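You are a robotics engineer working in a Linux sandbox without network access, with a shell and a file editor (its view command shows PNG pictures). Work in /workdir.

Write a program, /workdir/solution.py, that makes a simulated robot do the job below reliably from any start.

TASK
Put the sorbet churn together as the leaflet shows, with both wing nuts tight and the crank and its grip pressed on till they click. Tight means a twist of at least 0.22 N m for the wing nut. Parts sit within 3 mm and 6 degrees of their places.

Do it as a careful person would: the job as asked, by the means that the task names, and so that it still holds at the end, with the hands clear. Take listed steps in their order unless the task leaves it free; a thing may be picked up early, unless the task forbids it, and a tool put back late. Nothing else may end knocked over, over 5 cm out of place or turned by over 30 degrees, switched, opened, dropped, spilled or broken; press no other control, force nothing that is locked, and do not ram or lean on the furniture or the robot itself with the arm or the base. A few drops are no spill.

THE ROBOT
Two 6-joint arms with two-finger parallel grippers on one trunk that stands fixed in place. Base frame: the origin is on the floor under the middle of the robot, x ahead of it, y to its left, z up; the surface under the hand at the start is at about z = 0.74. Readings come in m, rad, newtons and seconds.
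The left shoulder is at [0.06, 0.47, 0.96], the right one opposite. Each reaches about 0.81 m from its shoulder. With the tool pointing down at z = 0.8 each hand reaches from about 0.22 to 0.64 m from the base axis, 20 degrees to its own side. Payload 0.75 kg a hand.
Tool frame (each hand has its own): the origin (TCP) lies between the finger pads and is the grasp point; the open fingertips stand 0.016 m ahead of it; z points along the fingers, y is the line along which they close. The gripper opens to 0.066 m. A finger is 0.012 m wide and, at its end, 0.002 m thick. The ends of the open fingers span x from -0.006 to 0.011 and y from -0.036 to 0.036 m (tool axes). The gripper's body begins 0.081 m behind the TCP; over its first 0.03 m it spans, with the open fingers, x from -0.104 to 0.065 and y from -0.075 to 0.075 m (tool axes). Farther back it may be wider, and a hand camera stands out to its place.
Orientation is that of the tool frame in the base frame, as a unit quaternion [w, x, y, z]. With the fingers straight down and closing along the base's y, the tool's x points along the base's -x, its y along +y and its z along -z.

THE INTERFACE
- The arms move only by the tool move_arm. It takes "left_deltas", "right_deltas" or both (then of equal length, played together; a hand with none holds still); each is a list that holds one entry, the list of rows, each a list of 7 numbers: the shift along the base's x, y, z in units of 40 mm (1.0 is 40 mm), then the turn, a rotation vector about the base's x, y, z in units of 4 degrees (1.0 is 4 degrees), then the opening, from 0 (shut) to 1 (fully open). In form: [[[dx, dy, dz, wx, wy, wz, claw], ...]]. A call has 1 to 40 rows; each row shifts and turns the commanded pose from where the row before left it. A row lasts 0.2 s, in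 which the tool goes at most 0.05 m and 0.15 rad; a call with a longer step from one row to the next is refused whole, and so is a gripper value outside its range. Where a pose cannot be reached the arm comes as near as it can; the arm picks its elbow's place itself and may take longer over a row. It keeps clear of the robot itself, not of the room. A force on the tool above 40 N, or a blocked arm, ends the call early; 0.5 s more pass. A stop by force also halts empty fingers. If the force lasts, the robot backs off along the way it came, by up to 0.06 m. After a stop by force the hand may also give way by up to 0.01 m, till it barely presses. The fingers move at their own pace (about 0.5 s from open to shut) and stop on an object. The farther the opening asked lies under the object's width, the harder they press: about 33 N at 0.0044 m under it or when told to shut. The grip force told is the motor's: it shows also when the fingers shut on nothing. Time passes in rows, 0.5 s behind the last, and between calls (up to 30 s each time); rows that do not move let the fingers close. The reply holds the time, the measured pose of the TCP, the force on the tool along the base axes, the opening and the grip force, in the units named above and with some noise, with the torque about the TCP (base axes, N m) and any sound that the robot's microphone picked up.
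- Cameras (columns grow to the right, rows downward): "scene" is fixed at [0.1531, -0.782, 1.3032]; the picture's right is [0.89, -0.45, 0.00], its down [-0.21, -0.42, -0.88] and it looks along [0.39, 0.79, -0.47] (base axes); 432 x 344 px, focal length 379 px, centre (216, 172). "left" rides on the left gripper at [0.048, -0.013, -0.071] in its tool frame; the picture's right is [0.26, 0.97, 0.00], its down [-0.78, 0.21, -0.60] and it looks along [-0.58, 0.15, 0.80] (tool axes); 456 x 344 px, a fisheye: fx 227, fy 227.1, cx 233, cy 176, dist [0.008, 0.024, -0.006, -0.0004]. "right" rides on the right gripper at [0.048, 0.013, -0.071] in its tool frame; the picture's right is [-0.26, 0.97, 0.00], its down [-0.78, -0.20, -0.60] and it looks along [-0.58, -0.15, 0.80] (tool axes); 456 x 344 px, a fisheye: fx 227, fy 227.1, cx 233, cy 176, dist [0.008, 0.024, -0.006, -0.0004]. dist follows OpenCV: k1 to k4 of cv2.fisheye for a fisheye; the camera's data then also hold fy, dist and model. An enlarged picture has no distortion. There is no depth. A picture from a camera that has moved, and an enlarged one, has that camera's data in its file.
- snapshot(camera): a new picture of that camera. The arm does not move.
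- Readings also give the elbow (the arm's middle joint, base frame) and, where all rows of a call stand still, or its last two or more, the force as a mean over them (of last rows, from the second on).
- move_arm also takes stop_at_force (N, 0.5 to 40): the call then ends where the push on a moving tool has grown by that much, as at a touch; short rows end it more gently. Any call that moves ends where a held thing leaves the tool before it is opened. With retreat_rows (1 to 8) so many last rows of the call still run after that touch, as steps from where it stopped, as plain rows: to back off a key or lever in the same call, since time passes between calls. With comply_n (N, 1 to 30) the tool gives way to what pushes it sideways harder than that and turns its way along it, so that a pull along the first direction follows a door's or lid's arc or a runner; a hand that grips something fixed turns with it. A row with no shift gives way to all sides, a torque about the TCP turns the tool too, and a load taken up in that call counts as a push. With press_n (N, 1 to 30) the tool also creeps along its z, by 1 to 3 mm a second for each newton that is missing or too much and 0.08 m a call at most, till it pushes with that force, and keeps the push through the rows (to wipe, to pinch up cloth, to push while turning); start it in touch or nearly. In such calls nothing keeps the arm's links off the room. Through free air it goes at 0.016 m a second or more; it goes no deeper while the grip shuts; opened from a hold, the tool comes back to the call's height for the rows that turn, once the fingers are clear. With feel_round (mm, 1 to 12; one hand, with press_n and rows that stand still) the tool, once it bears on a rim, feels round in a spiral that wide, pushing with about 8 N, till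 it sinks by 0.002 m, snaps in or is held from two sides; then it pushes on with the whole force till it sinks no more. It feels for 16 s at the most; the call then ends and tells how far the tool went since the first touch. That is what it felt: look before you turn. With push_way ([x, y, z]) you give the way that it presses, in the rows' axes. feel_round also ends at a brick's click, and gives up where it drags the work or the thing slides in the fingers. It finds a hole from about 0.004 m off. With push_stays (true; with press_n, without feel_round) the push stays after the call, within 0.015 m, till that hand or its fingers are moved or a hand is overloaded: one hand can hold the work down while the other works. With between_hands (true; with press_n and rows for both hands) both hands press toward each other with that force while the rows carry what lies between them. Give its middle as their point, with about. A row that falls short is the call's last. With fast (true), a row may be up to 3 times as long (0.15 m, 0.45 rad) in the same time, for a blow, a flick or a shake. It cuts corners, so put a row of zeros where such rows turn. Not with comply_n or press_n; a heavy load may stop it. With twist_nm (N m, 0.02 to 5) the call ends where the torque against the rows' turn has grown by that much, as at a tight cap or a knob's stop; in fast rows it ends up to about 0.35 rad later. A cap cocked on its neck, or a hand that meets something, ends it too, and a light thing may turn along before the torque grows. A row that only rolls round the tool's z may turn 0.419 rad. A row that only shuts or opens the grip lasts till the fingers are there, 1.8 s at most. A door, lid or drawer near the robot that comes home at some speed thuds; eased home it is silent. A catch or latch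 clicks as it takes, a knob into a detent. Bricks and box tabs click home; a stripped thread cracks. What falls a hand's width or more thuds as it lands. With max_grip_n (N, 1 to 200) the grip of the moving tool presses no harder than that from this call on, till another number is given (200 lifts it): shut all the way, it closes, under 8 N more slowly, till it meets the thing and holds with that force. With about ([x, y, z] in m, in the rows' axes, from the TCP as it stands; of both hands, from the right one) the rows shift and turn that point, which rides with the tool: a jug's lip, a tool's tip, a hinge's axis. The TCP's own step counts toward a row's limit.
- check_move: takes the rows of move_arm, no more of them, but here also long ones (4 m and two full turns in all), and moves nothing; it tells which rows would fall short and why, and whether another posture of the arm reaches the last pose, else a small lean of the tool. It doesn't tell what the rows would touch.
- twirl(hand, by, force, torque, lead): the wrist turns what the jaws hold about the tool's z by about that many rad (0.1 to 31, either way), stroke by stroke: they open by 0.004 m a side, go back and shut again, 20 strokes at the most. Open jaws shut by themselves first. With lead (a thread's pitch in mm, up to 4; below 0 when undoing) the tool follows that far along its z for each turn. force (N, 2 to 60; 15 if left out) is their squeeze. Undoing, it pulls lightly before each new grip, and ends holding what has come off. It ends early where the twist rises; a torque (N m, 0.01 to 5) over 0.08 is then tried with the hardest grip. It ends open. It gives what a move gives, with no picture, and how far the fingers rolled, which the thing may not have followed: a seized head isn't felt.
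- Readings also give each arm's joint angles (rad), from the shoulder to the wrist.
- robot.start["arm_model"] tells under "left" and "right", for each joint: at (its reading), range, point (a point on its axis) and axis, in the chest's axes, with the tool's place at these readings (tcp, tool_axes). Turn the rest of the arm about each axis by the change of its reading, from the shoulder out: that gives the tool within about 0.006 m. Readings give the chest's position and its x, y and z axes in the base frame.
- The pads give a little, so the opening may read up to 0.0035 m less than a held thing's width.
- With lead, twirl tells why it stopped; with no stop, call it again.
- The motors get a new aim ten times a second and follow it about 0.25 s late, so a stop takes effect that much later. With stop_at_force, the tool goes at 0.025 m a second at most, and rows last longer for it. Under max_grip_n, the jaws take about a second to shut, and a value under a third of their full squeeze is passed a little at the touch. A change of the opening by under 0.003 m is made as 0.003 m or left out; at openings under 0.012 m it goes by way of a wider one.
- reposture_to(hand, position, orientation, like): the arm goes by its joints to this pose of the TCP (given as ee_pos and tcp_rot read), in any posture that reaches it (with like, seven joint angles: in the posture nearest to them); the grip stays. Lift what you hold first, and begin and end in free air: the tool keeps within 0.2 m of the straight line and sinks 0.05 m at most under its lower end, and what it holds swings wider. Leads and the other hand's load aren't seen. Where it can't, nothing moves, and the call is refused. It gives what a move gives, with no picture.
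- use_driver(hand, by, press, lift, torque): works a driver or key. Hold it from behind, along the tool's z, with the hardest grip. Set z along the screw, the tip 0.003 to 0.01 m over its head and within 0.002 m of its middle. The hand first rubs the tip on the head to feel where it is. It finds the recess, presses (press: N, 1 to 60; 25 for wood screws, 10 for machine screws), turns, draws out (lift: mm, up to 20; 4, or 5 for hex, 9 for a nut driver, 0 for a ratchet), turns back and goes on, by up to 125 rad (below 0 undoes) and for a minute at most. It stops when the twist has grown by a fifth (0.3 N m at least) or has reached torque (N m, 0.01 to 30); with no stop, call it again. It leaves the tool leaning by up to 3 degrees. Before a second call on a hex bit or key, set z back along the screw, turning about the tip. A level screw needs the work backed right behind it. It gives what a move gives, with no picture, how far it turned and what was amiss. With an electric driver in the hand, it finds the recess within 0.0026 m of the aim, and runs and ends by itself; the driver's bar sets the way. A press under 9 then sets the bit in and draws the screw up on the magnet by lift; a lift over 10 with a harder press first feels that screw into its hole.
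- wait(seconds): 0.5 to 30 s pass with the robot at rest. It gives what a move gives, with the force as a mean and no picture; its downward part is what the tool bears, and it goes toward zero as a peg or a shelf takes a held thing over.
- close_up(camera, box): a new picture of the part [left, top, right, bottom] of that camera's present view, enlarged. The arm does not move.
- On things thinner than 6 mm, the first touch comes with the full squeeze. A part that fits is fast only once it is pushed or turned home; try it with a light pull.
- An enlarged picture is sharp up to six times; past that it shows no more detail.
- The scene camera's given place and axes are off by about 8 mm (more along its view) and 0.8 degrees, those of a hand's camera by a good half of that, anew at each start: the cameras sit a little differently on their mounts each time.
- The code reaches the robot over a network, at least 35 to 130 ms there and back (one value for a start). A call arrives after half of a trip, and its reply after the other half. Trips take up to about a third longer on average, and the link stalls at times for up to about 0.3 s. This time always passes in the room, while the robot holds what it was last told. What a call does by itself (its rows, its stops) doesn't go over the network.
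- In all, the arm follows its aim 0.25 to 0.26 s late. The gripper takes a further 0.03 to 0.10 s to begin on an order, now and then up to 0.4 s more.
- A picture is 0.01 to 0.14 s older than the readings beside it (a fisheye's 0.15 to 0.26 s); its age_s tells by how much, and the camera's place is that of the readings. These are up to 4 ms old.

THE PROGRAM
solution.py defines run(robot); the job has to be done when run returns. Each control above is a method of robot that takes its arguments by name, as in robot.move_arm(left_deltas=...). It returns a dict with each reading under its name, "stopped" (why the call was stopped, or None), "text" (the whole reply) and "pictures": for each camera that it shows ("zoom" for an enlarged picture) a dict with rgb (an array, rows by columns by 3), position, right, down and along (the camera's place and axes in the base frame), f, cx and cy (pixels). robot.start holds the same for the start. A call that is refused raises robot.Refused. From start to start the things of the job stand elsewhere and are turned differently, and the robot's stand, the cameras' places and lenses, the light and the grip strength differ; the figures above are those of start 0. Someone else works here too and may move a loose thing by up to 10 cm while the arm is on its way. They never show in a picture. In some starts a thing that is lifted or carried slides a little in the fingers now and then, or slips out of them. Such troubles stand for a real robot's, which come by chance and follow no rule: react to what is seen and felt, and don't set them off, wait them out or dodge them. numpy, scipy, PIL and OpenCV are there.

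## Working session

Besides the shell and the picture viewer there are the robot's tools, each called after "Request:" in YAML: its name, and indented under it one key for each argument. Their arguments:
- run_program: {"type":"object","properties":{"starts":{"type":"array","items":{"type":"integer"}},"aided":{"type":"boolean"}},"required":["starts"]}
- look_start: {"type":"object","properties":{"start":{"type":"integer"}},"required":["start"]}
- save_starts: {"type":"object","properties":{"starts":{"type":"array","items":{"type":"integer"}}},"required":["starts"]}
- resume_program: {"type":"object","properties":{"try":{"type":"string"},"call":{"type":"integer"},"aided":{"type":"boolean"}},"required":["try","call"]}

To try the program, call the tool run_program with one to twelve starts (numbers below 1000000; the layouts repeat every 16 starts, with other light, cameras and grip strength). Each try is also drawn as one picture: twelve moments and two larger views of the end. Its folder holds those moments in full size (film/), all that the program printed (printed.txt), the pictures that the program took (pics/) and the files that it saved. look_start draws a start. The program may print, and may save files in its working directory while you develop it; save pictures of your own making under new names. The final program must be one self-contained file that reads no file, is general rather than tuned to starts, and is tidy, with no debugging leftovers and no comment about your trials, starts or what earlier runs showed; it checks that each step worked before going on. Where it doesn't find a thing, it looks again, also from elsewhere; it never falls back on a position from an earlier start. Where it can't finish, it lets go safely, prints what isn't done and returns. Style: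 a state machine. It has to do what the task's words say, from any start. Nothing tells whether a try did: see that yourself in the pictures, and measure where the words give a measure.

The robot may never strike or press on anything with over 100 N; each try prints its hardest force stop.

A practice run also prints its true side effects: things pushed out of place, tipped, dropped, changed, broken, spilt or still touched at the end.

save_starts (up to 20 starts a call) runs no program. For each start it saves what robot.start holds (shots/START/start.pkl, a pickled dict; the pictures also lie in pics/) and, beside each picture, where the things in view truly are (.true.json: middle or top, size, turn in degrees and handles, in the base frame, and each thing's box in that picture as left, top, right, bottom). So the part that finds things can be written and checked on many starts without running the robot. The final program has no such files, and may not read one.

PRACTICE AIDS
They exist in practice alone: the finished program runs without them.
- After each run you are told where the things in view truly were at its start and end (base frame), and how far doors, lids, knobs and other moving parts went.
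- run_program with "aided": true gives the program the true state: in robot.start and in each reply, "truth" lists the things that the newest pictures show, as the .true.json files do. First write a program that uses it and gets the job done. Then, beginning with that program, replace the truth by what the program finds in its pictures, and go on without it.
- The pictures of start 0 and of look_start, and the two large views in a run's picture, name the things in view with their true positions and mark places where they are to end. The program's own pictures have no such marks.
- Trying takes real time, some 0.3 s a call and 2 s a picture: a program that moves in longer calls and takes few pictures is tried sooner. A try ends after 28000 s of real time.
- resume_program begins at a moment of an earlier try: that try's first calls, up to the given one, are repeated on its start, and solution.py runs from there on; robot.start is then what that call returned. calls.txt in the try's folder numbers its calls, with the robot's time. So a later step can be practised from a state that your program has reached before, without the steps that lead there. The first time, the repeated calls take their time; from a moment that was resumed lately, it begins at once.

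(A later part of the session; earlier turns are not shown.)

```bash
cd /workdir && cat src/c_*.py src/d_*.py
```

```text
# ---------------------------------------------------------------------------------------------------- pictures

TABLE_TINT = np.array([.88, 1.02, 1.1])


def remap(image, uv):
    return cv2.remap(image, uv.astype(np.float32), None, cv2.INTER_LINEAR, borderMode=cv2.BORDER_REPLICATE)


def camera_pose(data):
    return frame(Rotation.from_matrix(np.transpose([data['right'], data['down'], data['along']])).as_matrix(), data['position'])


def white_balance(data):
    """The gains that give the table, which fills most of the view ahead, its usual tint."""
    picture = Picture(data, 1)
    picture.pose = camera_pose(data)
    uv = picture.project(np.array(list(itertools.product(np.arange(.36, .7, .01), np.arange(-.42, .42, .01), [TABLE]))))
    colours = remap(picture.rgb, uv[picture.inside(uv)][None])[0].astype(float)
    colours = colours[(colours.max(1) > 70) & (colours.max(1) < 250)]
    tints, tint = colours / colours.mean(1, keepdims=True), TABLE_TINT
    for spread in (.3, .1, .1, .1):
        tint = np.median(np.r_[[tint], tints[norm(tints - tint) < spread]], 0)
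    return TABLE_TINT / tint


class Picture:
    """One picture of a hand camera: its pose, that pose's covariance (slack) and the fingers in its view."""

    def __init__(self, data, gain):
        self.rgb = np.clip(data['rgb'] * gain, 0, 255).astype(np.uint8)
        self.f, self.lens = data['f'], data.get('dist')
        self.centre = np.array([data['cx'], data['cy']]) - .5
        self.size = np.array(self.rgb.shape[1::-1])
        self.smooth = cv2.GaussianBlur(np.sqrt(self.rgb.astype(np.float32) * 255 + 400), (0, 0), .8)
        h, s, v = np.moveaxis(cv2.cvtColor(cv2.GaussianBlur(self.rgb, (0, 0), .7), cv2.COLOR_RGB2HSV), 2, 0)
        self.colours = np.array([(h > 94) & (h < 116) & (s > 100) & (v > 40), (h > 50) & (h < 90) & (s > 75) & (v > 20),
                                 ((h < 6) | (h > 170)) & (s > 90) & (v > 40), (h > 19) & (h < 40) & (s > 40) & (v > 50),
                                 (h > 5) & (h < 21) & (s > 60) & (v > 25), (s < 50) & (v > 130), s < 90, v < 85])
        self.pose, self.fingers, self.slack = np.eye(4), [], 1e-12 * np.eye(6)

    @property
    def eye(self):
        return self.pose[:3, 3]

    def anchor(self, pose, fit):
        """Corrects the camera's pose by the fit of a thing that is known to stand at pose."""
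        change = pose @ inv(fit.pose)
        self.pose, self.fingers = change @ self.pose, [(shape, change @ finger) for shape, finger in self.fingers]
        self.slack = carried(fit.covariance, self.eye - pose[:3, 3])

    def project(self, points):
        c = (points - self.eye) @ self.pose[:3, :3]
        if self.lens is None:
            return self.centre + self.f * c[..., :2] / np.maximum(c[..., 2:], 1e-4)
        angle = slant(c)
        angle = angle * np.polyval(np.r_[self.lens[::-1], 1], np.minimum(angle ** 2, 3))
        return self.centre + self.f * unit(c[..., :2]) * angle[..., None]

    def inside(self, uv, margin=3):
        shown = np.all((uv > margin) & (uv < self.size - 1 - margin), -1)
        return shown if self.lens is None else shown & (norm(uv - self.centre) < 1.03 * self.f)

    def shows(self, points, others=()):
        """Which points lie in the picture, hidden neither by the fingers nor by other things."""
        shown = self.inside(self.project(points))
        for things, grow in ((self.fingers, 1.2 * MM), (others, .3 * MM)):
            for shape, pose in things:
                shown[shown] = ~shape.hides(pose, self.eye, points[shown], grow)
        return shown

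    def outline(self, shape, pose, others=(), most=500):
        """The shape's visible edge points: places, pixels, normals in the picture, colours and edge numbers."""
        eye = move(inv(pose), self.eye)
        own, direction, colour, edge = shape.edges(eye)
        points = move(pose, own)
        uv = self.project(points)
        along = (self.project(points + 1e-4 * direction @ pose[:3, :3].T) - uv) * 1e4
        k = np.flatnonzero(self.inside(uv) & (norm(along) * norm(points - self.eye) > .2 * self.f))
        cell = (uv[k] // 4).astype(int)
        k = np.sort(k[np.unique((edge[k] * 1000 + cell[:, 0]) * 1000 + cell[:, 1], return_index=True)[1]])
        k = k[shape.strike(eye, own[k])[0] == 1]
        k = k[::1 + len(k) // most]
        k = k[self.shows(points[k], others)]
        return points[k], uv[k], unit(along[k])[:, ::-1] * (1, -1), colour[k], edge[k]

    def peaks(self, uv, normal, colour, reach):
        """Offsets and strengths of the picture's best edges along each normal, next to the right colour."""
        steps = np.arange(-reach - 3, reach + 4)
        line = uv[:, None] + steps[:, None] * normal[:, None]
        sides = [remap(self.smooth, line + k * normal[:, None, ::-1] * (1, -1)) for k in (-1.5, 0, 1.5)]
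        mean = sum(sides) / 3
        rise = norm(mean[:, 3:-1] - mean[:, 1:-3]) / 2
        before, here, after = rise[:, :-2], rise[:, 1:-1], rise[:, 2:]
        across = norm(sides[2] - sides[0])[:, 3:-3] / 3
        clean = np.maximum(here - 1.5 * across - .7, 0) * ((here > before) & (here >= after))
        at = np.clip(line.round().astype(int), 0, self.size - 1)
        match = self.colours[colour[:, None], at[..., 1], at[..., 0]]
        strength = clean / (clean + 5) * (.1 + .9 * (match[:, :-6] | match[:, 3:-3] | match[:, 6:]))
        where = steps[3:-3] + np.clip(.5 * (before - after) / np.minimum(before - 2 * here + after, -1e-6), -1, 1)
        best = np.argsort(-strength, 1)[:, :6]
        return np.take_along_axis(where, best, 1), np.take_along_axis(strength, best, 1)


def carried(covariance, way):
    """The covariance of a pose, told at a point that lies `way` from where it was told."""
    A = np.eye(6)
    A[:3, 3:] = np.cross(np.eye(3), way).T
    return A @ covariance @ A.T


def doubt(pose, spread, about=None):
    """The covariance of a pose that may be off by spread (three mm, three degrees) in the axes of a frame."""
    about = frame(p=pose[:3, 3]) if about is None else about
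    A = np.kron(np.eye(2), about[:3, :3]) * np.multiply(spread, [MM] * 3 + [DEG] * 3)
    return carried(A @ A.T, pose[:3, 3] - about[:3, 3])


class Fit:
    """A shape's pose drawn onto the edges of pictures, from a guess with a covariance and from coarse to fine.

    Each picture may see the shape a little apart from that pose, as far as its slack allows.
    """

    def __init__(self, shape, guess, covariance, pictures, others=(), coarse=3 * MM, fine=.25 * MM):
        self.pose, self.quality, self.count = guess, 0., 0
        prior = np.linalg.inv(block_diag(covariance, *[carried(p.slack, guess[:3, 3] - p.eye) for p in pictures]))
        apart, information = np.zeros((len(pictures), 6)), 0
        shares = np.c_[np.ones(len(pictures)), np.eye(len(pictures))]
        for blur in np.geomspace(coarse, fine, 2 + int(np.log2(coarse / fine))):
            rows = [(np.kron(shares[k], J), *rest) for k, picture in enumerate(pictures)
                    for J, *rest in self.rows(picture, shape, nudged(self.pose, apart[k]), others, blur)]
            if not rows:
                self.quality = 0.
                break
            J, where, strength, sigma, noise = (np.concatenate(column) for column in zip(*rows))
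            step, back = np.zeros(len(prior)), prior @ np.r_[offset(self.pose, guess), -apart.ravel()]
            for _ in range(5):
                near = strength * np.exp(-.5 * ((where - (J @ step)[:, None]) / sigma[:, None]) ** 2)
                total = near.sum(1) + 1e-12
                trust = total / (total + .3)
                weighted = J.T * trust / noise
                information = weighted @ J
                step = np.linalg.solve(information + prior, weighted @ ((near * where).sum(1) / total) + back)
            self.pose, self.quality, self.count = nudged(self.pose, step[:6]), trust.mean(), len(trust)
            apart += step[6:].reshape(-1, 6)
        self.covariance = np.linalg.inv(information + prior)[:6, :6]

    @staticmethod
    def rows(picture, shape, pose, others, blur):
        points, uv, normal, colour, edge = picture.outline(shape, pose, others)
        if len(points) < 8:
            return []
        scale = picture.f / norm(points - picture.eye)
        sigma = np.clip(blur * scale, .9, 30)
        slope = np.array([((picture.project(points + 1e-5 * e) - uv) * normal).sum(1) * 1e5 for e in np.eye(3)]).T
        noise = sigma ** 2 + np.minimum(np.bincount(edge)[edge], 30) * ((.12 * MM * scale) ** 2 + .02)
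        return [(np.c_[slope, np.cross(points - pose[:3, 3], slope)],
                 *picture.peaks(uv, normal, colour, int(2.5 * np.median(sigma)) + 2), sigma, noise)]


# ------------------------------------------------------------------------------------------------------ search

class Chart:
    """Pictures laid out as top views of a piece of the table at any height, to slide templates over."""
    STEP, LEVEL, COARSE = 2 * MM, 6 * MM, 4

    def __init__(self, pictures, low, high):
        self.pictures, self.layers, self.looks = pictures, {}, {}
        self.low = np.array(low, float)
        self.cells = np.ceil((high - self.low) / self.STEP / self.COARSE).astype(int) * self.COARSE
        axes = [self.low[k] + self.STEP * (np.arange(0, self.cells[k], self.COARSE) + (self.COARSE - 1) / 2) for k in range(2)]
        self.grid = np.stack(np.meshgrid(*axes, [TABLE], indexing='ij'), -1).reshape(len(axes[0]), -1, 3)

    def views(self, level):
        """Each picture with the pixels of the cells at a level, and how much it counts there."""
        points = self.grid + UP * level * self.LEVEL
        if level not in self.looks:
            self.looks[level] = [p.shows(points.reshape(-1, 3)).reshape(points.shape[:2]) for p in self.pictures]
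        for picture, shown in zip(self.pictures, self.looks[level]):
            if shown.any():
                steep = np.maximum(unit(picture.eye - points)[..., 2], 0) ** 2
                weight = cv2.erode(np.float32(shown * steep), np.ones((2, 2)))
                yield picture, *(cv2.resize(np.float32(a), self.cells[::-1]) for a in (picture.project(points), weight))

    def layer(self, level, channel):
        """The pictures' mean at a level: of a colour, or of the edges (channels -1, -2: their doubled angle)."""
        if (level, channel) not in self.layers:
            channels = (channel,) if channel >= 0 else (-1, -2)
            total, weights = np.zeros((len(channels), *self.cells), np.float32), np.full(self.cells, .05, np.float32)
            for picture, uv, weight in self.views(level):
                if channel >= 0:
                    total += weight * remap(np.float32(picture.colours[channel]), uv)
                else:
                    view = cv2.GaussianBlur(remap(picture.smooth, uv), (0, 0), .6)
                    gx, gy = (cv2.Sobel(view, -1, k, 1 - k) / 8 for k in range(2))
                    xx, yy, xy = (cv2.transform(a * b, np.ones((1, 3))) for a, b in ((gx, gx), (gy, gy), (gx, gy)))
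                    total += np.array([xx - yy, 2 * xy]) * weight / (xx + yy + 40)
                weights += weight
            for c, values in zip(channels, total / weights):
                self.layers[level, c] = values
        return self.layers[level, channel]

    def template(self, shape, rest):
        """Points of a resting shape that show from above: level edges with their normals, and colours."""
        eye = move(inv(rest), UP * 9)
        own, direction, _, _ = shape.edges(eye)
        points, direction = move(rest, own), direction @ rest[:3, :3].T
        k = np.flatnonzero((shape.strike(eye, own)[0] == 1) & (abs(direction[:, 2]) < .5))
        k = k[np.argsort(-points[k, 2].round(3), kind='stable')]
        angle = heading(direction) + np.pi / 2
        cells = np.c_[points[k, :2] // (1.2 * self.STEP), np.round(2 * angle[k] / np.pi) % 2]
        k = np.sort(k[np.unique(cells, axis=0, return_index=True)[1]])
        k = k[::1 + len(k) // 90]
        tops, colours = shape.from_above(rest, shape.radius / 14)
        bright = np.flatnonzero(colours < COLOURS.index('metal'))
        bright = bright[::1 + len(bright) // 40]
        return points[k], angle[k], tops[bright], colours[bright]

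    def match(self, cells, yaw, edges, normals, tops, colours):
        """How well a template, turned by yaw, fits at each of the cells (flat indices)."""
        def under(points):
            steps = (move(turn('z', yaw), points) / (self.STEP, self.STEP, self.LEVEL)).round().astype(int)
            return [(level, cells + (i * self.cells[1] + j)) for i, j, level in steps]

        score = sum(np.float32(w) * self.layer(level, channel).take(at, mode='clip')
                    for (level, at), a in zip(under(edges), 2 * (normals + yaw))
                    for channel, w in ((-1, np.cos(a)), (-2, np.sin(a)))) / len(edges)
        if len(tops):
            shares = (self.layer(level, c).take(at, mode='clip') for (level, at), c in zip(under(tops), colours))
            score = (score + .2) * (.2 + .8 * sum(shares) / len(tops))
        return score

    def places(self):
        return self.low + self.STEP * np.moveaxis(np.indices(self.cells), 0, -1)

    def find(self, shape, rest, yaws, count, allowed=True):
        """The best places of a resting shape, as (score, pose)."""
        template = self.template(shape, rest)
        sparse = [column[::1 + len(column) // n] for column, n in zip(template, (14, 14, 8, 8))]
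        lattice = np.flatnonzero((np.indices(self.cells) % 2 == 0).all(0) & allowed)
        around = (np.arange(-1, 2)[:, None] * self.cells[1] + np.arange(-1, 2)).ravel()
        best, turned, found = np.full(self.cells, -9, np.float32), np.zeros(self.cells, np.float32), []
        for yaw in yaws if len(lattice) else ():
            likely = lattice[np.argsort(-self.match(lattice, yaw, *sparse))[:600]]
            cells = np.unique(likely[:, None] + around).clip(0, best.size - 1)
            score = self.match(cells, yaw, *template)
            better = score > best.flat[cells]
            best.flat[cells[better]], turned.flat[cells[better]] = score[better], yaw
        while len(found) < count and best.max() > 0:
            cell = np.unravel_index(best.argmax(), best.shape)
            found.append((best[cell], shift(*self.low + self.STEP * np.array(cell), TABLE) @ turn('z', turned[cell]) @ rest))
            cv2.circle(best, (int(cell[1]), int(cell[0])), int(min(.6 * shape.radius, .025) / self.STEP), -9, -1)
        return found

    def front(self, nearest):
        """Where the table begins: the last long straight edge before the nearest thing that stands on it."""
        x, y = np.moveaxis(self.places(), -1, 0)
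        strength = self.layer(0, -1)[:, abs(y[0]) < .45].mean(1) * (x[:, 0] < nearest) * (x[:, 0] > nearest - .09)
        edges = x[strength > max(.15, .7 * strength.max()), 0]
        return edges.max() if len(edges) else nearest

    def bare(self):
        """The cells where the pictures show the table itself."""
        votes = np.zeros(self.cells, np.float32)
        for picture, uv, weight in self.views(0):
            colour = cv2.blur(remap(picture.rgb, uv), (3, 3)).astype(np.float32)
            bright = colour.mean(2) + 1
            tint = colour / bright[..., None] - TABLE_TINT
            like = (norm(tint) < .11) & (tint[..., 1] - tint[..., 0] > -.065) & (bright > 60)
            votes += weight * np.where(like, 1, -.25)
        return cv2.medianBlur(np.uint8(votes > .05), 7) > 0


# ------------------------------------------------------------------------------------------------- calibration

class Calibration:
    """How an arm's joints and its camera's mount differ from what the robot tells."""
    SPREAD = np.r_[np.array([1, 1, 1.2, 2.5, 2.5, 2.5]) * DEG, [3 * MM] * 3, [.5 * DEG] * 3]

    def __init__(self, hand, told_mount):
        self.hand, self.told_mount = hand, told_mount
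        self.set(np.zeros(12))

    def set(self, errors):
        self.errors, self.mount = errors, nudged(self.told_mount, errors[6:])

    def true(self, read):
        """The true pose of the tool for a pose that is read."""
        return forward(self.hand, inverse(self.hand, read) + self.errors[:6])


def calibrate(sightings, tub):
    """Sets the arms' errors from each one's views of the tub: (read pose, tub in the camera's frame, whitening)."""
    stacked = {arm: [np.array(column) for column in zip(*views)] for arm, views in sightings.items() if views}

    def apply(x):
        for k, arm in enumerate(stacked):
            arm.set(x[3 + 12 * k:15 + 12 * k] * Calibration.SPREAD)
        return nudged(tub, np.array([x[0], x[1], 0, 0, 0, 10 * x[2]]) * MM)

    def misfit(x):
        pose = apply(x)
        return np.concatenate([(whiten @ offset(seen, inv(arm.true(read) @ arm.mount) @ pose)[..., None]).ravel()
                               for arm, (read, seen, whiten) in stacked.items()] + [x[3:]])

    start = np.concatenate([np.zeros(3)] + [arm.errors / Calibration.SPREAD for arm in stacked])
    return apply(least_squares(misfit, start, loss='soft_l1', f_scale=2, max_nfev=12).x)


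# -------------------------------------------------------------------------------------------------------- arms

SAG = 6 * MM


class Arm:
    """One arm with its gripper and camera. Its poses are true ones: the calibration is applied to all readings."""

    def __init__(self, robot, hand):
        self.robot, self.hand, self.claw, self.at_rest = robot, hand, 1., False
        self.note(robot.start)
        self.aim, self.lead, self.slop, self.load = self.read, np.zeros(6), np.ones(6), None
        self.first_picture = robot.start['pictures'][hand]
        self.calibration = Calibration(hand, inv(self.read) @ camera_pose(self.first_picture))
        self.gain = white_balance(self.first_picture)

    def note(self, reply):
        self.read = frame(Rotation.from_quat(np.roll(reply[self.hand + '_tcp_rot'], -1)).as_matrix(),
                          reply[self.hand + '_ee_pos'])
        self.gap, self.force = reply[self.hand + '_finger_gap'], np.array(reply[self.hand + '_wrist_force'])
        return reply

    @property
    def q(self):
        return inverse(self.hand, self.read) + self.calibration.errors[:6]

    @property
    def tool(self):
        return self.calibration.true(self.read)

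    def reading(self, q):
        """What the tool's pose reads at true joint angles."""
        return forward(self.hand, q - self.calibration.errors[:6])

    def backlash(self, q):
        """How far each joint's aim has to lead it before its friction lets it move; slop is learnt in short moves."""
        reach = ELBOW[0] * np.cos(q[1]) + ELBOW[1] * np.sin(q[1]) + FOREARM * np.sin(q[1] + q[2])
        return np.array([.15, 1.8 * max(reach, .1), .37, .14, .19, .13]) * DEG * self.slop

    def play(self, aims, **options):
        """Commands one aim after the other, a row each; returns the last reply."""
        steps = offset(np.concatenate([[self.aim], aims[:-1]]), aims) / ([.04] * 3 + [4 * DEG] * 3)
        rows = np.c_[steps, np.full(len(steps), self.claw)].round(5).tolist()
        self.aim, self.at_rest = aims[-1], False
        for k in range(0, len(rows), 40):
            try:
                reply = self.note(self.robot.move_arm(**{self.hand + '_deltas': [rows[k:k + 40]]}, **options))
            except self.robot.Refused as refusal:
                self.aim = self.read
                raise Trouble(f'a move was refused: {refusal}')
            if reply['stopped']:
                self.aim = self.read
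                if not options:
                    raise Trouble(f'the {self.hand} arm stopped: {reply["stopped"]}')
                break
        return reply

    def follow(self, path, speed, **options):
        """Runs smoothly along joint angles that lie close together, at up to `speed` m a second.

        The aim leads each joint by its backlash, and keeps whatever bias it has besides.
        """
        poses = self.reading(path)
        steps = offset(poses[:-1], poses[1:])
        length = np.r_[0, np.cumsum(np.maximum(norm(steps[:, :3]), .3 * norm(steps[:, 3:])) + 1e-9)]
        rows = int(length[-1] / (.2 * speed)) + 1
        pace = np.minimum(1, np.minimum(np.arange(1, rows + 3), np.arange(rows + 2, 0, -1)) / 3) if rows > 2 else np.ones(rows)
        done = np.cumsum(pace) / pace.sum()
        marks = np.transpose([np.interp(np.r_[0, done] * length[-1], length, column) for column in path.T])
        bias, aims = offset(self.reading(path[0] + self.lead), self.aim), []
        for before, q in zip(marks, marks[1:]):
            self.lead = np.clip(self.lead + 4 * (q - before), *both(self.backlash(q)))
            aims.append(nudged(self.reading(q + self.lead), bias))
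        return self.play(np.array(aims), **options)

    def line(self, pose, speed=.08, **options):
        """Shifts the aim by the straight way from where the tool is to pose."""
        start = self.tool
        way = offset(start, pose)
        path = inverse(self.hand, np.array([nudged(start, k * way) for k in np.linspace(0, 1, 12)]))
        if not within(path[-1], -.12):
            raise Trouble(f'the {self.hand} arm does not reach')
        before = self.lead
        reply = self.follow(path, speed, **options)
        wanted, moved, play = path[-1] - path[0], self.q - path[0], self.backlash(self.q)
        if norm(way[:3]) < .012 and self.force[2] < 8 and not options:
            excess = (moved - wanted) * np.sign(wanted) * (abs(self.lead - before) > play)
            self.slop = np.clip(self.slop * np.clip(1 - .25 * excess / play, .75, 1.1), .3, 1.3)
        lead = np.where(abs(moved) < .15 * DEG, self.lead + wanted - moved, np.sign(moved))
        self.lead = np.clip(np.where(abs(path - path[0]).max(0) > .5 * DEG, self.lead, lead), *both(self.backlash(self.q)))
        return reply

    def miss(self, pose, point=(0, 0, 0)):
        """The step from the tool's pose to `pose`, told at a point of the tool."""
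        return offset(self.tool @ shift(*point), pose @ shift(*point))

    def reach(self, pose):
        """Goes straight to a pose, where nothing should be in the way."""
        self.line(pose)
        if self.force[2] > 12 and self.miss(pose)[2] < -4.5 * MM:
            raise Trouble(f'something is in the way of the {self.hand} hand')

    def settle(self, pose, point=(0, 0, 0), close=.5 * MM, tries=5):
        """Corrects till a point of the tool is close to where it lies at pose."""
        for k in range(tries):
            miss = self.miss(pose, point) / (close * (1 + .15 * k))
            if norm(miss[:2]) < 1 and abs(miss[2]) < 2.5 and norm(miss[3:]) < 18:
                break
            self.reach(pose)

    def is_free(self):
        """Notes that nothing touches the arm, which tells where its aim lies."""
        self.aim = raised(self.reading(self.q + self.lead), SAG)

    def rise(self, height):
        """Goes straight up, as far as the arm can."""
        poses = raised(self.tool, np.linspace(0, height, 12))
        reached = int(np.cumprod(within(inverse(self.hand, poses[1:]), -.1)).sum())
        if reached:
            self.line(poses[reached])

    def relax(self):
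        """Brings the aim back to the tool, so that the arm no longer pushes."""
        self.lead = np.zeros(6)
        self.play(np.array([raised(self.read, SAG)]))

    def press(self, force, **options):
        """Pushes straight down with that force."""
        return self.play(np.array([self.aim] * 5), press_n=force, push_way=[0, 0, -1], **options)

    def grip(self, gap):
        self.claw = min(gap / OPEN, 1.)
        self.play(np.array([self.aim]))

    def look(self, points=None):
        """A picture of the whole view, or enlarged round the points."""
        if not self.at_rest:
            self.note(self.robot.wait(seconds=.5))
            self.at_rest = True
        if points is None:
            return self.posed(self.robot.snapshot(camera=self.hand)['pictures'][self.hand])
        view = self.posed(self.first_picture)
        uv = view.project(points)
        uv = uv[view.shows(points)]
        if not len(uv) or np.ptp(uv, axis=0).max() > 210:
            return self.look()
        half = max(38, np.ptp(uv, axis=0).max() * .55 + 8)
        middle = np.clip((uv.min(0) + uv.max(0)) / 2, half, view.size - half)
        corners = [int(v) for v in np.r_[middle - half, middle + half]]
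        return self.posed(self.robot.close_up(camera=self.hand, box=corners)['pictures']['zoom'])

    def posed(self, data):
        return self.repose(Picture(data, self.gain), self.read, self.gap)

    def repose(self, picture, read, gap):
        tool = self.calibration.true(read)
        picture.pose, picture.fingers, picture.taken = tool @ self.calibration.mount, fingers(tool, gap), (read, gap)
        return picture
```

```bash
cd /workdir && cat src/e_*.py src/f_*.py
```

```text
# ---------------------------------------------------------------------------------------------------- planning

HOVER, OPENING, REGRASP = .055, 16 * MM, 2.5


def lattice(xs, ys, zs, step):
    """Points on the faces of a box (mm)."""
    axes = [np.linspace(a, b, int((b - a) / step) + 2) for a, b in (xs, ys, zs)]
    points = np.array(list(itertools.product(*axes)))
    return points[((points == points.min(0)) | (points == points.max(0))).any(1)] * MM


def thinned(points, step):
    return points[np.unique(np.floor(points / step), axis=0, return_index=True)[1]]


def spread_out(points, count, first=0):
    """The numbers of some points that lie far from each other."""
    chosen = [first]
    while len(chosen) < min(count, len(points)):
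        chosen.append(int(norm(points[:, None] - points[chosen]).min(1).argmax()))
    return chosen


FINGER_POINTS = np.r_[thinned(FINGER.points, .012), [(x * MM, y * MM, .016) for x in both(5.5) for y in (1, 3)]]
BODY_POINTS = np.concatenate([lattice(both(22), both(75), (-105, -78), 22), lattice((38, 65), both(24), (-90, -64), 25),
                              lattice((-104, -40), both(28), (-150, -84), 30), lattice(both(40), both(36), (-235, -120), 38)])
FOREARM_POINTS = lattice(both(30), both(30), (60, 280), 60)


def hand_points(gap):
    side = FINGER_POINTS + (0, gap / 2, 0)
    return np.concatenate([side, side * (1, -1, 1), BODY_POINTS])


class Part:
    """A part and where it is: loose on the table, or fitted in the churn."""

    def __init__(self, name, pose=None):
        self.name, self.kind, self.shape = name, KINDS[name], SHAPES[name]
        self.fitted, self.failed = False, []
        self.put(pose)

    def put(self, pose):
        self.pose = pose
        if pose is not None:
            self.skin = np.r_[self.shape.from_above(pose, 3 * MM)[0], move(pose, self.shape.points)]

    @property
    def middle(self):
        return move(self.pose, self.shape.middle)


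class Room:
    """The heights of what stands on the table, and balls round the other arm: what a hand has to keep clear of."""
    STEP, LOW, CELLS = 4 * MM, np.array([-.2, -1.]), (320, 500)
    MARGINS = ((1, 2 * MM), (2, 8 * MM), (4, 22 * MM))
    PLACES = LOW + STEP * (np.moveaxis(np.indices(CELLS), 0, -1) + .5)

    def __init__(self, ground, skins=(), arms=()):
        self.heights, self.arms = ground.copy(), arms
        for skin in skins:
            np.maximum.at(self.heights.reshape(-1), self.cell(skin), skin[:, 2])
        self.grown = np.array([cv2.dilate(self.heights, cv2.getStructuringElement(cv2.MORPH_ELLIPSE, (2 * n + 1,) * 2))
                               + over for n, over in self.MARGINS]).reshape(len(self.MARGINS), -1)

    @classmethod
    def cell(cls, points):
        i, j = (np.clip(((points[..., k] - cls.LOW[k]) / cls.STEP).astype(int), 0, cls.CELLS[k] - 1) for k in range(2))
        return i * cls.CELLS[1] + j

    def over(self, points, margin):
        return points[..., 2] - self.grown[margin, self.cell(points)]

    def clear(self, hand, q, points, margin):
        """Whether the arm, with points that ride on its tool, is clear at each of the joint angles."""
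        upper, fore, tool = links(hand, q)
        margin = np.broadcast_to(margin, len(q))[:, None]
        clear = np.ones(len(q), bool)
        for some in (points[::7], points):
            for k in np.array_split(np.flatnonzero(clear), len(q) // 1000 + 1):
                clear[k] = self.over(move(tool[k], some), margin[k]).min(1) > -2 * MM
        k = np.flatnonzero(clear)
        arm, own = move(fore[k], FOREARM_POINTS), move(tool[k], points[::5])
        clear[k] = self.over(arm, 2).min(1) > 0
        for height in (.1, .17, .24):
            clear[k] &= norm(own - move(upper[k], (0, 0, height))[:, None]).min(1) > .065
        for other in self.arms:
            for centre, radius in self.balls(other) if other.hand != hand else ():
                clear[k] &= norm(np.concatenate([own, arm[:, ::3]], 1) - centre).min(1) > radius + .025
        return clear

    @staticmethod
    def balls(arm):
        _, fore, tool = links(arm.hand, arm.q)
        return [(move(link, np.array(point) * MM), radius * MM) for link, point, radius in (
            (tool, (0, 0, -25), 55), (tool, (0, 0, -95), 85), (tool, (-70, 0, -115), 55), (tool, (0, 0, -190), 65),
            (fore, (0, 0, 220), 55), (fore, (0, 0, 140), 55), (fore, (0, 0, 60), 55), (fore, (0, 0, 0), 65))]

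    def cost(self, hand, tools, gap, rise):
        """How awkward each tool pose is to come to from behind and from `rise` over it; infinite if it is not."""
        q, high, behind = (inverse(hand, poses) for poses in (tools, raised(tools, rise), backed(tools, min(rise, HOVER))))
        k = np.flatnonzero(within(np.array([q, high, behind]), .03).all(0)
                           & (np.maximum(abs(q - high), abs(q - behind)).max(1) < 1.2))
        k = k[self.clear(hand, q[k], hand_points(gap), 0)]
        k = k[self.clear(hand, behind[k], hand_points(gap), 1)]
        cost = np.full(len(q), np.inf)
        q, elbow = q[k], np.minimum(q[k, 2], high[k, 2])
        cost[k] = ((slant(-tools[k, :3, 2]) / .6) ** 2 + 3 * np.maximum(1 - elbow, 0) + 3 * np.maximum(.6 - q[:, 4], 0)
                   + .1 * q[:, 3] ** 2 + .03 * q[:, 5] ** 2 + 2. * ~self.clear(hand, q, hand_points(gap + 8 * MM), 0))
        return cost

    def route(self, hand, start, goal, points, rng):
        """Joint angles from start to goal that keep clear, by way of raised postures if need be."""
        ends = forward(hand, np.array([start, goal]))

        def leg(a, b):
            return np.linspace(a, b, int(abs(b - a).max() / .025) + 2)

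        def free(a, b):
            q = leg(a, b)
            corners = move(forward(hand, q), points[::40])
            away = np.min([norm(corners - move(end, points[::40])).max(1) for end in ends], 0)
            q, away = q[away > .012], away[away > .012]
            return not len(q) or self.clear(hand, q, points, np.digitize(away, (.035, .08))).all()

        def vias(q):
            lifts = np.outer(np.arange(0, 1, .12), (0, -1, .2, 0, .6, 0))
            ups = inverse(hand, raised(forward(hand, q), np.arange(.04, .25, .04)))
            loose = np.abs(rng.normal(0, .6, (25, 1))) * lifts[5] + rng.normal(0, .2, (25, 6))
            tried = np.clip(np.r_[q + lifts, ups[within(ups)], q + loose], np.minimum(Q_LOW, q), np.maximum(Q_HIGH, q))
            return [via for via in tried if free(q, via)]

        if free(start, goal):
            return leg(start, goal)
        ways = sorted(((start, a, b, goal) for a, b in itertools.product(vias(start), vias(goal))),
                      key=lambda way: norm(np.diff(way, axis=0) * (1, 1, .8, .4, .5, .2)).sum())
        for way in ways[:400]:
            if free(way[1], way[2]):
                return np.concatenate([leg(a, b) for a, b in zip(way, way[1:])])
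        raise Trouble(f'the {hand} arm has no clear way')

    def vantages(self, arm, target, distance, direction, cone, rng, count=4000):
        """Joint angles from which the camera sees the target over its fingers, and how far each strays from the wish."""
        towards = unit(direction + cone * rng.normal(0, .6, (count, 3)))
        length = distance * np.exp(rng.normal(0, .15, count))
        sight = turn('x', .07 * SIDE[arm.hand]) @ turn('y', -.3)
        tools = (frame(p=target + towards * length[:, None]) @ turn('z', heading(towards)) @ turn('y', slant(towards)) @ DOWN
                 @ turn('z', rng.uniform(-np.pi, np.pi, count)) @ inv(sight) @ shift(*-arm.calibration.mount[:3, 3]))
        q = inverse(arm.hand, tools)
        ray = target + towards[:, None] * np.arange(.03, distance * .7, .008)[:, None]
        k = np.flatnonzero(within(q, .1) & (abs(q[:, 3]) < 1.5))
        k = k[self.clear(arm.hand, q[k], hand_points(OPEN), 2)]
        if len(k) < 10 and cone < 1:
            return self.vantages(arm, target, 1.1 * distance, direction, 1.5 * cone, rng)
        if not len(k):
            raise Trouble(f'the {arm.hand} camera has no place to look from')
        blocked = (ray[k, :, 2] < self.heights.flat[self.cell(ray[k])]).any(1)
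        return q[k], (norm(towards[k] - unit(direction)) / cone) ** 2 + (np.log(length[k] / distance) / .25) ** 2 + 6 * blocked


Move = collections.namedtuple('Move', 'cost part hand grasp width pose is_goal')


def grasp_costs(room, kind, poses, rise, wanted=True):
    """For each pose of a part, each hand and each grasp: the least cost over the part's like turns, and that turn."""
    costs = np.full((len(poses), len(HANDS), len(kind.grasps), len(kind.alike)), np.inf)
    wanted = np.broadcast_to(wanted, costs.shape[1:3])
    for (h, hand), width in itertools.product(enumerate(HANDS), np.unique(kind.widths)):
        g = np.flatnonzero(wanted[h] & (kind.widths == width))
        for k in np.array_split(np.arange(len(poses)), len(poses) * len(g) * len(kind.alike) // 20000 + 1):
            tools = poses[k, None, None] @ kind.alike @ kind.grasps[g, None]
            level = (abs(tools[..., 2, 1]) < .25) & (tools[..., 2, 2] < -.3)
            cost = np.full(level.shape, np.inf)
            cost[level] = room.cost(hand, tools[level], width + OPENING, rise)
            costs[k[:, None], h, g] = cost
    return costs.min(-1), costs.argmin(-1)


def cheapest_move(part, lift, goals, rise, stops, rooms, must_stop):
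    """The first of the moves that bring a part to one of its goals, by way of stops on the table if need be.

    The rooms are those round the part, the stops and the goals.
    """
    kind, (room, stop_room, goal_room) = part.kind, rooms
    take, take_turn = (a[0] for a in grasp_costs(room, kind, part.pose[None], lift))
    for hand, tool in part.failed:
        near = norm(offset(tool, part.pose @ kind.alike[take_turn] @ kind.grasps) * (30, 30, 30, 2, 2, 2)) < 1
        take[HANDS.index(hand)] += 2 * near[HANDS.index(hand)]
    ends, turns = grasp_costs(goal_room, kind, goals, rise, kind.fitting)
    if kind.swings:
        ends[:] = ends.min(-1, keepdims=True)
    direct, poses, first = ends.min(0), goals, ends + (np.inf if must_stop else 0)
    if (take + first).min() > 1.5 * REGRASP and np.isfinite(take).any() and not kind.swings:
        places, waste = stops()
        via, via_turns = grasp_costs(stop_room, kind, places, HOVER, np.isfinite(take) | np.isfinite(direct))
        onward = direct
        for _ in range(2):
            stopping = via + (REGRASP + waste + (via + onward).min((1, 2)))[:, None, None]
            onward = np.minimum(direct, stopping.min(0, initial=np.inf))
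        poses, first, turns = np.r_[goals, places], np.r_[first, stopping], np.r_[turns, via_turns]
    total = take + first
    p, h, g = np.unravel_index(total.argmin(), total.shape)
    start_turn = kind.alike[take_turn[h, g]]
    return Move(total.min(), part, HANDS[h], start_turn @ kind.grasps[g], kind.widths[g],
                poses[p] @ kind.alike[turns[p, h, g]] @ inv(start_turn), p < len(goals))


# ------------------------------------------------------------------------------------------------------- bench

ON_TABLE = (8, 8, .7, .2, .2, 10)
LEAST_QUALITY = {'tub': .3, 'can': .36, 'pack': .28, 'dasher': .32, 'lid': .38, 'bridge': .38, 'bush': .36, 'nut': .38,
                 'crank': .3, 'grip': .32}
WHOLE_TABLE = (.1, -.72), (.92, .62)
OVERVIEW = {'right': ((.3, -.05), (.3, -.25), (.3, -.47), (.5, -.45), (.68, -.52), (.68, -.33), (.5, -.25), (.64, -.15)),
            'left': ((.33, .12), (.55, .2), (.55, .42), (.33, .38))}


class Lost(Trouble):
    """A part is not where it was."""

    def __init__(self, part):
        super().__init__(f'the {part.name} is not where it was')
        self.part = part


class Bench:
    """The arms, the table and the parts on it, with the skills of moving about and finding things."""

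    def __init__(self, robot):
        self.rng = np.random.default_rng(0)
        self.arms = {hand: Arm(robot, hand) for hand in HANDS}
        self.parts = [Part(name) for name in ('tub', 'pack', 'pack', 'pack', 'pack', 'can', 'lid', 'bridge', 'dasher',
                                              'crank', 'grip', 'bush', 'nut', 'nut')]
        self.tub = self.parts[0]
        x = Room.PLACES[..., 0]
        self.bare, self.front = None, .18
        self.ground = self.with_robot(TABLE + np.where(x > .6, .27, .21))

    @staticmethod
    def with_robot(heights):
        places = Room.PLACES
        heights = np.where((places[..., 0] < .1) & (abs(places[..., 1]) < .25), 1.6, heights)
        for shoulder in SHOULDER.values():
            heights = np.where(norm(places - shoulder[:2]) < .09, shoulder[2] + .03, heights)
        return np.float32(heights)

    def named(self, name):
        return [part for part in self.parts if part.name == name]

    def standing(self, *but):
        """The parts whose place is known and that are in no hand."""
        held = [arm.load.part for arm in self.arms.values() if arm.load]
        return [part for part in self.parts if part.pose is not None and part not in (*but, *held)]

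    def others(self, *but):
        """The (shape, pose) of all that may hide something."""
        return [(part.shape, part.pose) for part in self.standing(*but)] + [
            (arm.load.part.shape, arm.tool @ arm.load.pose) for arm in self.arms.values()
            if arm.load and arm.load.part not in but]

    def room(self, *but, arms=False):
        return Room(self.ground, [part.skin for part in self.standing(*but)], list(self.arms.values()) if arms else ())

    # ---- moving

    def travel(self, arm, q):
        points = hand_points(arm.gap)
        if arm.load:
            points = np.r_[points, move(arm.load.pose, thinned(arm.load.part.shape.points, .01))]
        path = self.room(arms=True).route(arm.hand, arm.q, q, points, self.rng)
        arm.follow(path, .15 if arm.load else .19)
        arm.is_free()

    def park(self, arm):
        """Takes an arm up and out of the other's way."""
        q = inverse(arm.hand, shift(.2, -.68 * SIDE[arm.hand], 1.14) @ turn('z', -SIDE[arm.hand]) @ DOWN)
        if abs(arm.q - q)[:3].max() > .1:
            self.travel(arm, q)

    def other(self, arm):
        return self.arms[HANDS[1 - HANDS.index(arm.hand)]]

    def use(self, hand, point=None):
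        """An arm, with the other out of its way: parked, unless it is far from the point where this one works."""
        other = self.other(self.arms[hand])
        if point is None or norm((other.tool[:3, 3] - point)[:2]) < .3 or SIDE[hand] * (point[1] - other.tool[1, 3]) > 0:
            self.park(other)
        return self.arms[hand]

    def nearest(self, point):
        return self.use('left' if point[1] > .06 else 'right')

    def aim(self, arm, target, distance, direction=None, cone=.35):
        """Brings a camera to look at the target, by default from as nearly over it as the arm likes."""
        inward = (SHOULDER[arm.hand] - target) * (1, 1, 0)
        direction = UP + unit(inward) * max(norm(inward) - .5, 0) / .3 if direction is None else direction
        q, stray = self.room(arms=True).vantages(arm, target, distance, direction, cone, self.rng)
        self.travel(arm, q[(stray + .5 * norm((q - arm.q) * (1, 1, 1, 1, 1, .7))).argmin()])

    # ---- calibrating and finding

    def calibrate(self):
        """Finds the tub, and learns each arm's errors from views of it."""
        sightings, pictures = {arm.calibration: [] for arm in self.arms.values()}, []
        for hand in HANDS:
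            arm = self.use(hand)
            inward = np.array([-.45, -.4 * SIDE[hand], 1])
            for y in (0, -.15, .15, -.3, .3):
                if self.tub.pose is None:
                    self.aim(arm, np.array([.52, y, TABLE + .1]), .42, inward)
                    self.sight_tub(arm, sightings)
            if self.tub.pose is None:
                raise Trouble('the tub is not to be seen')
            q, stray = self.room(arms=True).vantages(arm, self.tub.middle, .32, inward, .8, self.rng)
            q = q[stray < max(1.5, np.quantile(stray, .3))]
            q = q[spread_out(q * (1, 1, 1, 1, 1, .6), 7, norm(q - arm.q).argmin())]
            for posture in sorted(q, key=lambda posture: posture[5] * np.sign(-arm.q[5] + 1e-9)):
                self.travel(arm, posture)
                self.sight_tub(arm, sightings)
            if len(sightings[arm.calibration]) < 4:
                raise Trouble(f'the {hand} arm could not be calibrated')
            pictures += [(arm, picture) for picture in self.overview(arm)]
        for arm, picture in pictures:
            arm.repose(picture, *picture.taken).slack = doubt(picture.pose, (.7, .7, .7, .1, .1, .1))
        return [picture for _, picture in pictures]

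    def spot_tub(self, chart, yaws, spread, guesses=()):
        """The best rough fit of the tub in a chart. Its dividers look alike a quarter turn on; its posts do not."""
        found = [pose @ turn('z', k * np.pi / 2) for _, pose in chart.find(self.tub.shape, np.eye(4), yaws, 1) for k in (0, 1)]
        return max((Fit(self.tub.shape, guess, doubt(guess, spread), chart.pictures, coarse=6 * MM, fine=MM)
                    for guess in (*found, *guesses)), key=lambda fit: fit.quality, default=None)

    def sight_tub(self, arm, sightings):
        tub, picture, wide = self.tub, arm.look(), (10, 10, 10, 3, 3, 5)
        if tub.pose is None:
            fit = self.spot_tub(Chart([picture], (.25, -.4), (.85, .4)), tub.kind.yaws(np.eye(4)), wide)
        else:
            fit = self.spot_tub(Chart([picture], tub.pose[:2, 3] - .19, tub.pose[:2, 3] + .19),
                                heading(tub.pose[:, 0]) + np.array([-6, 0, 6]) * DEG, wide)
        if fit is None or tub.pose is not None and fit.pose[:3, 0] @ tub.pose[:3, 0] < .9:
            return
        closer = arm.look(move(fit.pose, tub.shape.points))
        fit = Fit(tub.shape, fit.pose, doubt(fit.pose, wide), [picture, closer], coarse=1.5 * MM)
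        if fit.quality > LEAST_QUALITY['tub']:
            axes = np.kron(np.eye(2), picture.pose[:3, :3])
            spread = axes.T @ (fit.covariance + doubt(fit.pose, (.5, .5, .5, .1, .1, .1), picture.pose)) @ axes
            sightings[arm.calibration].append(
                (arm.read, inv(picture.pose) @ fit.pose, np.linalg.cholesky(np.linalg.inv(spread)).T))
            tub.put(calibrate(sightings, flat(fit.pose if tub.pose is None else tub.pose)))

    def overview(self, arm):
        pictures = []
        for place in OVERVIEW[arm.hand]:
            self.aim(arm, np.array([*place, TABLE]), .36)
            pictures.append(arm.look())
        return pictures

    def survey(self, pictures):
        """Maps the table, finds all parts on it, and takes whatever else stands there for an obstacle."""
        chart = Chart(pictures, *WHOLE_TABLE)
        cells = ((Room.PLACES - chart.low) / chart.STEP)[..., ::-1]
        bare = cv2.remap(np.uint8(chart.bare()), np.float32(cells), None, cv2.INTER_NEAREST)
        bare = cv2.morphologyEx(bare, cv2.MORPH_OPEN, np.ones((3, 3)))
        x, y = np.moveaxis(Room.PLACES, -1, 0)
        self.bare = bare > 0
        self.hunt(chart, usual=True)
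        self.search()
        footprints = np.concatenate([part.skin for part in self.standing()])
        self.front = chart.front(footprints[:, 0].min())
        self.bare &= x > self.front
        i, j = np.unravel_index(Room.cell(footprints), Room.CELLS)
        among = cv2.fillConvexPoly(np.zeros(Room.CELLS, np.uint8), cv2.convexHull(np.int32(np.c_[j, i])), 1) > 0
        unknown = np.uint8(~self.bare & ~among & (x > self.front) & (y < footprints[:, 1].max() + .1))
        for operation, size in ((cv2.MORPH_OPEN, 3), (cv2.MORPH_CLOSE, 11), (cv2.MORPH_OPEN, 10)):
            unknown = cv2.morphologyEx(unknown, operation, np.ones((size, size))) * ~among
        depth = cv2.distanceTransform(unknown, cv2.DIST_L2, 3) * Room.STEP
        self.bare = (self.bare | among) & (y < footprints[:, 1].max() + .02)
        self.ground = self.with_robot(TABLE - 2 * MM + unknown * np.minimum(.02 + 1.6 * depth, .27))

    def missing(self):
        return [part for part in self.parts if part.pose is None]

    def search(self, near=None):
        """Looks for the missing parts: round a place first, then over the whole table, each time from elsewhere."""
        for whole in (False, False, True, True)[2 * (near is None):]:
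            if not self.missing():
                return
            if whole:
                pictures = [picture for hand in HANDS for picture in self.overview(self.use(hand))]
            else:
                arm, pictures = self.nearest(near), []
                for _ in range(3):
                    self.aim(arm, near + (*self.rng.uniform(-.08, .08, 2), 0), .34)
                    pictures.append(arm.look())
            chart = Chart(pictures, *(WHOLE_TABLE if whole else (near[:2] - .26, near[:2] + .26)))
            for usual in (True, False):
                self.hunt(chart, usual)
        if self.missing():
            raise Trouble(f'the {self.missing()[0].name} is not to be found')

    def hunt(self, chart, usual):
        """Looks in a chart for the missing parts, resting in their usual ways or in others."""
        cells = Room.cell(chart.places())
        from_table = cv2.distanceTransform(np.uint8(~self.bare), cv2.DIST_L2, 3).flat[cells] * Room.STEP
        for kind in dict.fromkeys(part.kind for part in self.missing()):
            wanted = [part for part in self.missing() if part.kind is kind]
            rests = kind.usual if usual else kind.rests[len(kind.usual):]
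            taken = Room(np.zeros(Room.CELLS, np.float32), [part.skin for part in self.standing()]).grown[0][cells] > TABLE
            allowed = ~taken & (from_table < kind.shape.radius) & (chart.places()[..., 0] > self.front)
            found = sorted((candidate for rest in rests
                            for candidate in chart.find(kind.shape, rest, kind.yaws(rest), len(wanted) + 3, allowed)),
                           key=lambda candidate: -candidate[0])
            tried = []
            for place in (move(pose, kind.shape.middle) for _, pose in found):
                if wanted and len(tried) < len(wanted) + 4 and all(norm(place - other) > .025 for other in tried):
                    tried.append(place)
                    fit = self.confirm(kind, place, chart.pictures)
                    known = [part.middle for part in self.standing() if part.kind is kind]
                    if fit and all(norm(move(fit.pose, kind.shape.middle) - other) > .018 for other in known):
                        wanted.pop().put(fit.pose)

    def confirm(self, kind, place, pictures):
        """The fit of a part near a place, if it is there: a small part is looked at from close by."""
        size = kind.shape.radius
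        if size < .058:
            arm = self.nearest(place)
            self.aim(arm, place, .27)
            pictures = [arm.look(place + lattice(*[both(size / MM)] * 2, both(10), 30))]
        else:
            pictures = sorted((p for p in pictures if p.shows(place[None])[0]), key=lambda p: slant(p.eye - place))[:4]
        chart, fits = Chart(pictures, place[:2] - size - .04, place[:2] + size + .04), []
        near = norm(chart.places() - place[:2]) < .03
        for k, rest in enumerate(kind.rests):
            for _, pose in chart.find(kind.shape, rest, kind.yaws(rest), 1, near):
                spot = frame(p=(pose @ inv(rest))[:3, 3])
                for guess in (pose, spot @ turn('z', np.pi) @ inv(spot) @ pose)[:1 + (abs(rest[2, 2]) < .9)]:
                    fit = Fit(kind.shape, guess, doubt(guess, ON_TABLE), pictures, self.others())
                    fits.append((fit.quality * (1 if k < len(kind.usual) else .8), fit))
        quality, fit = max(fits, key=lambda pair: pair[0], default=(0, None))
        return fit if quality > LEAST_QUALITY[kind.name] else None
```

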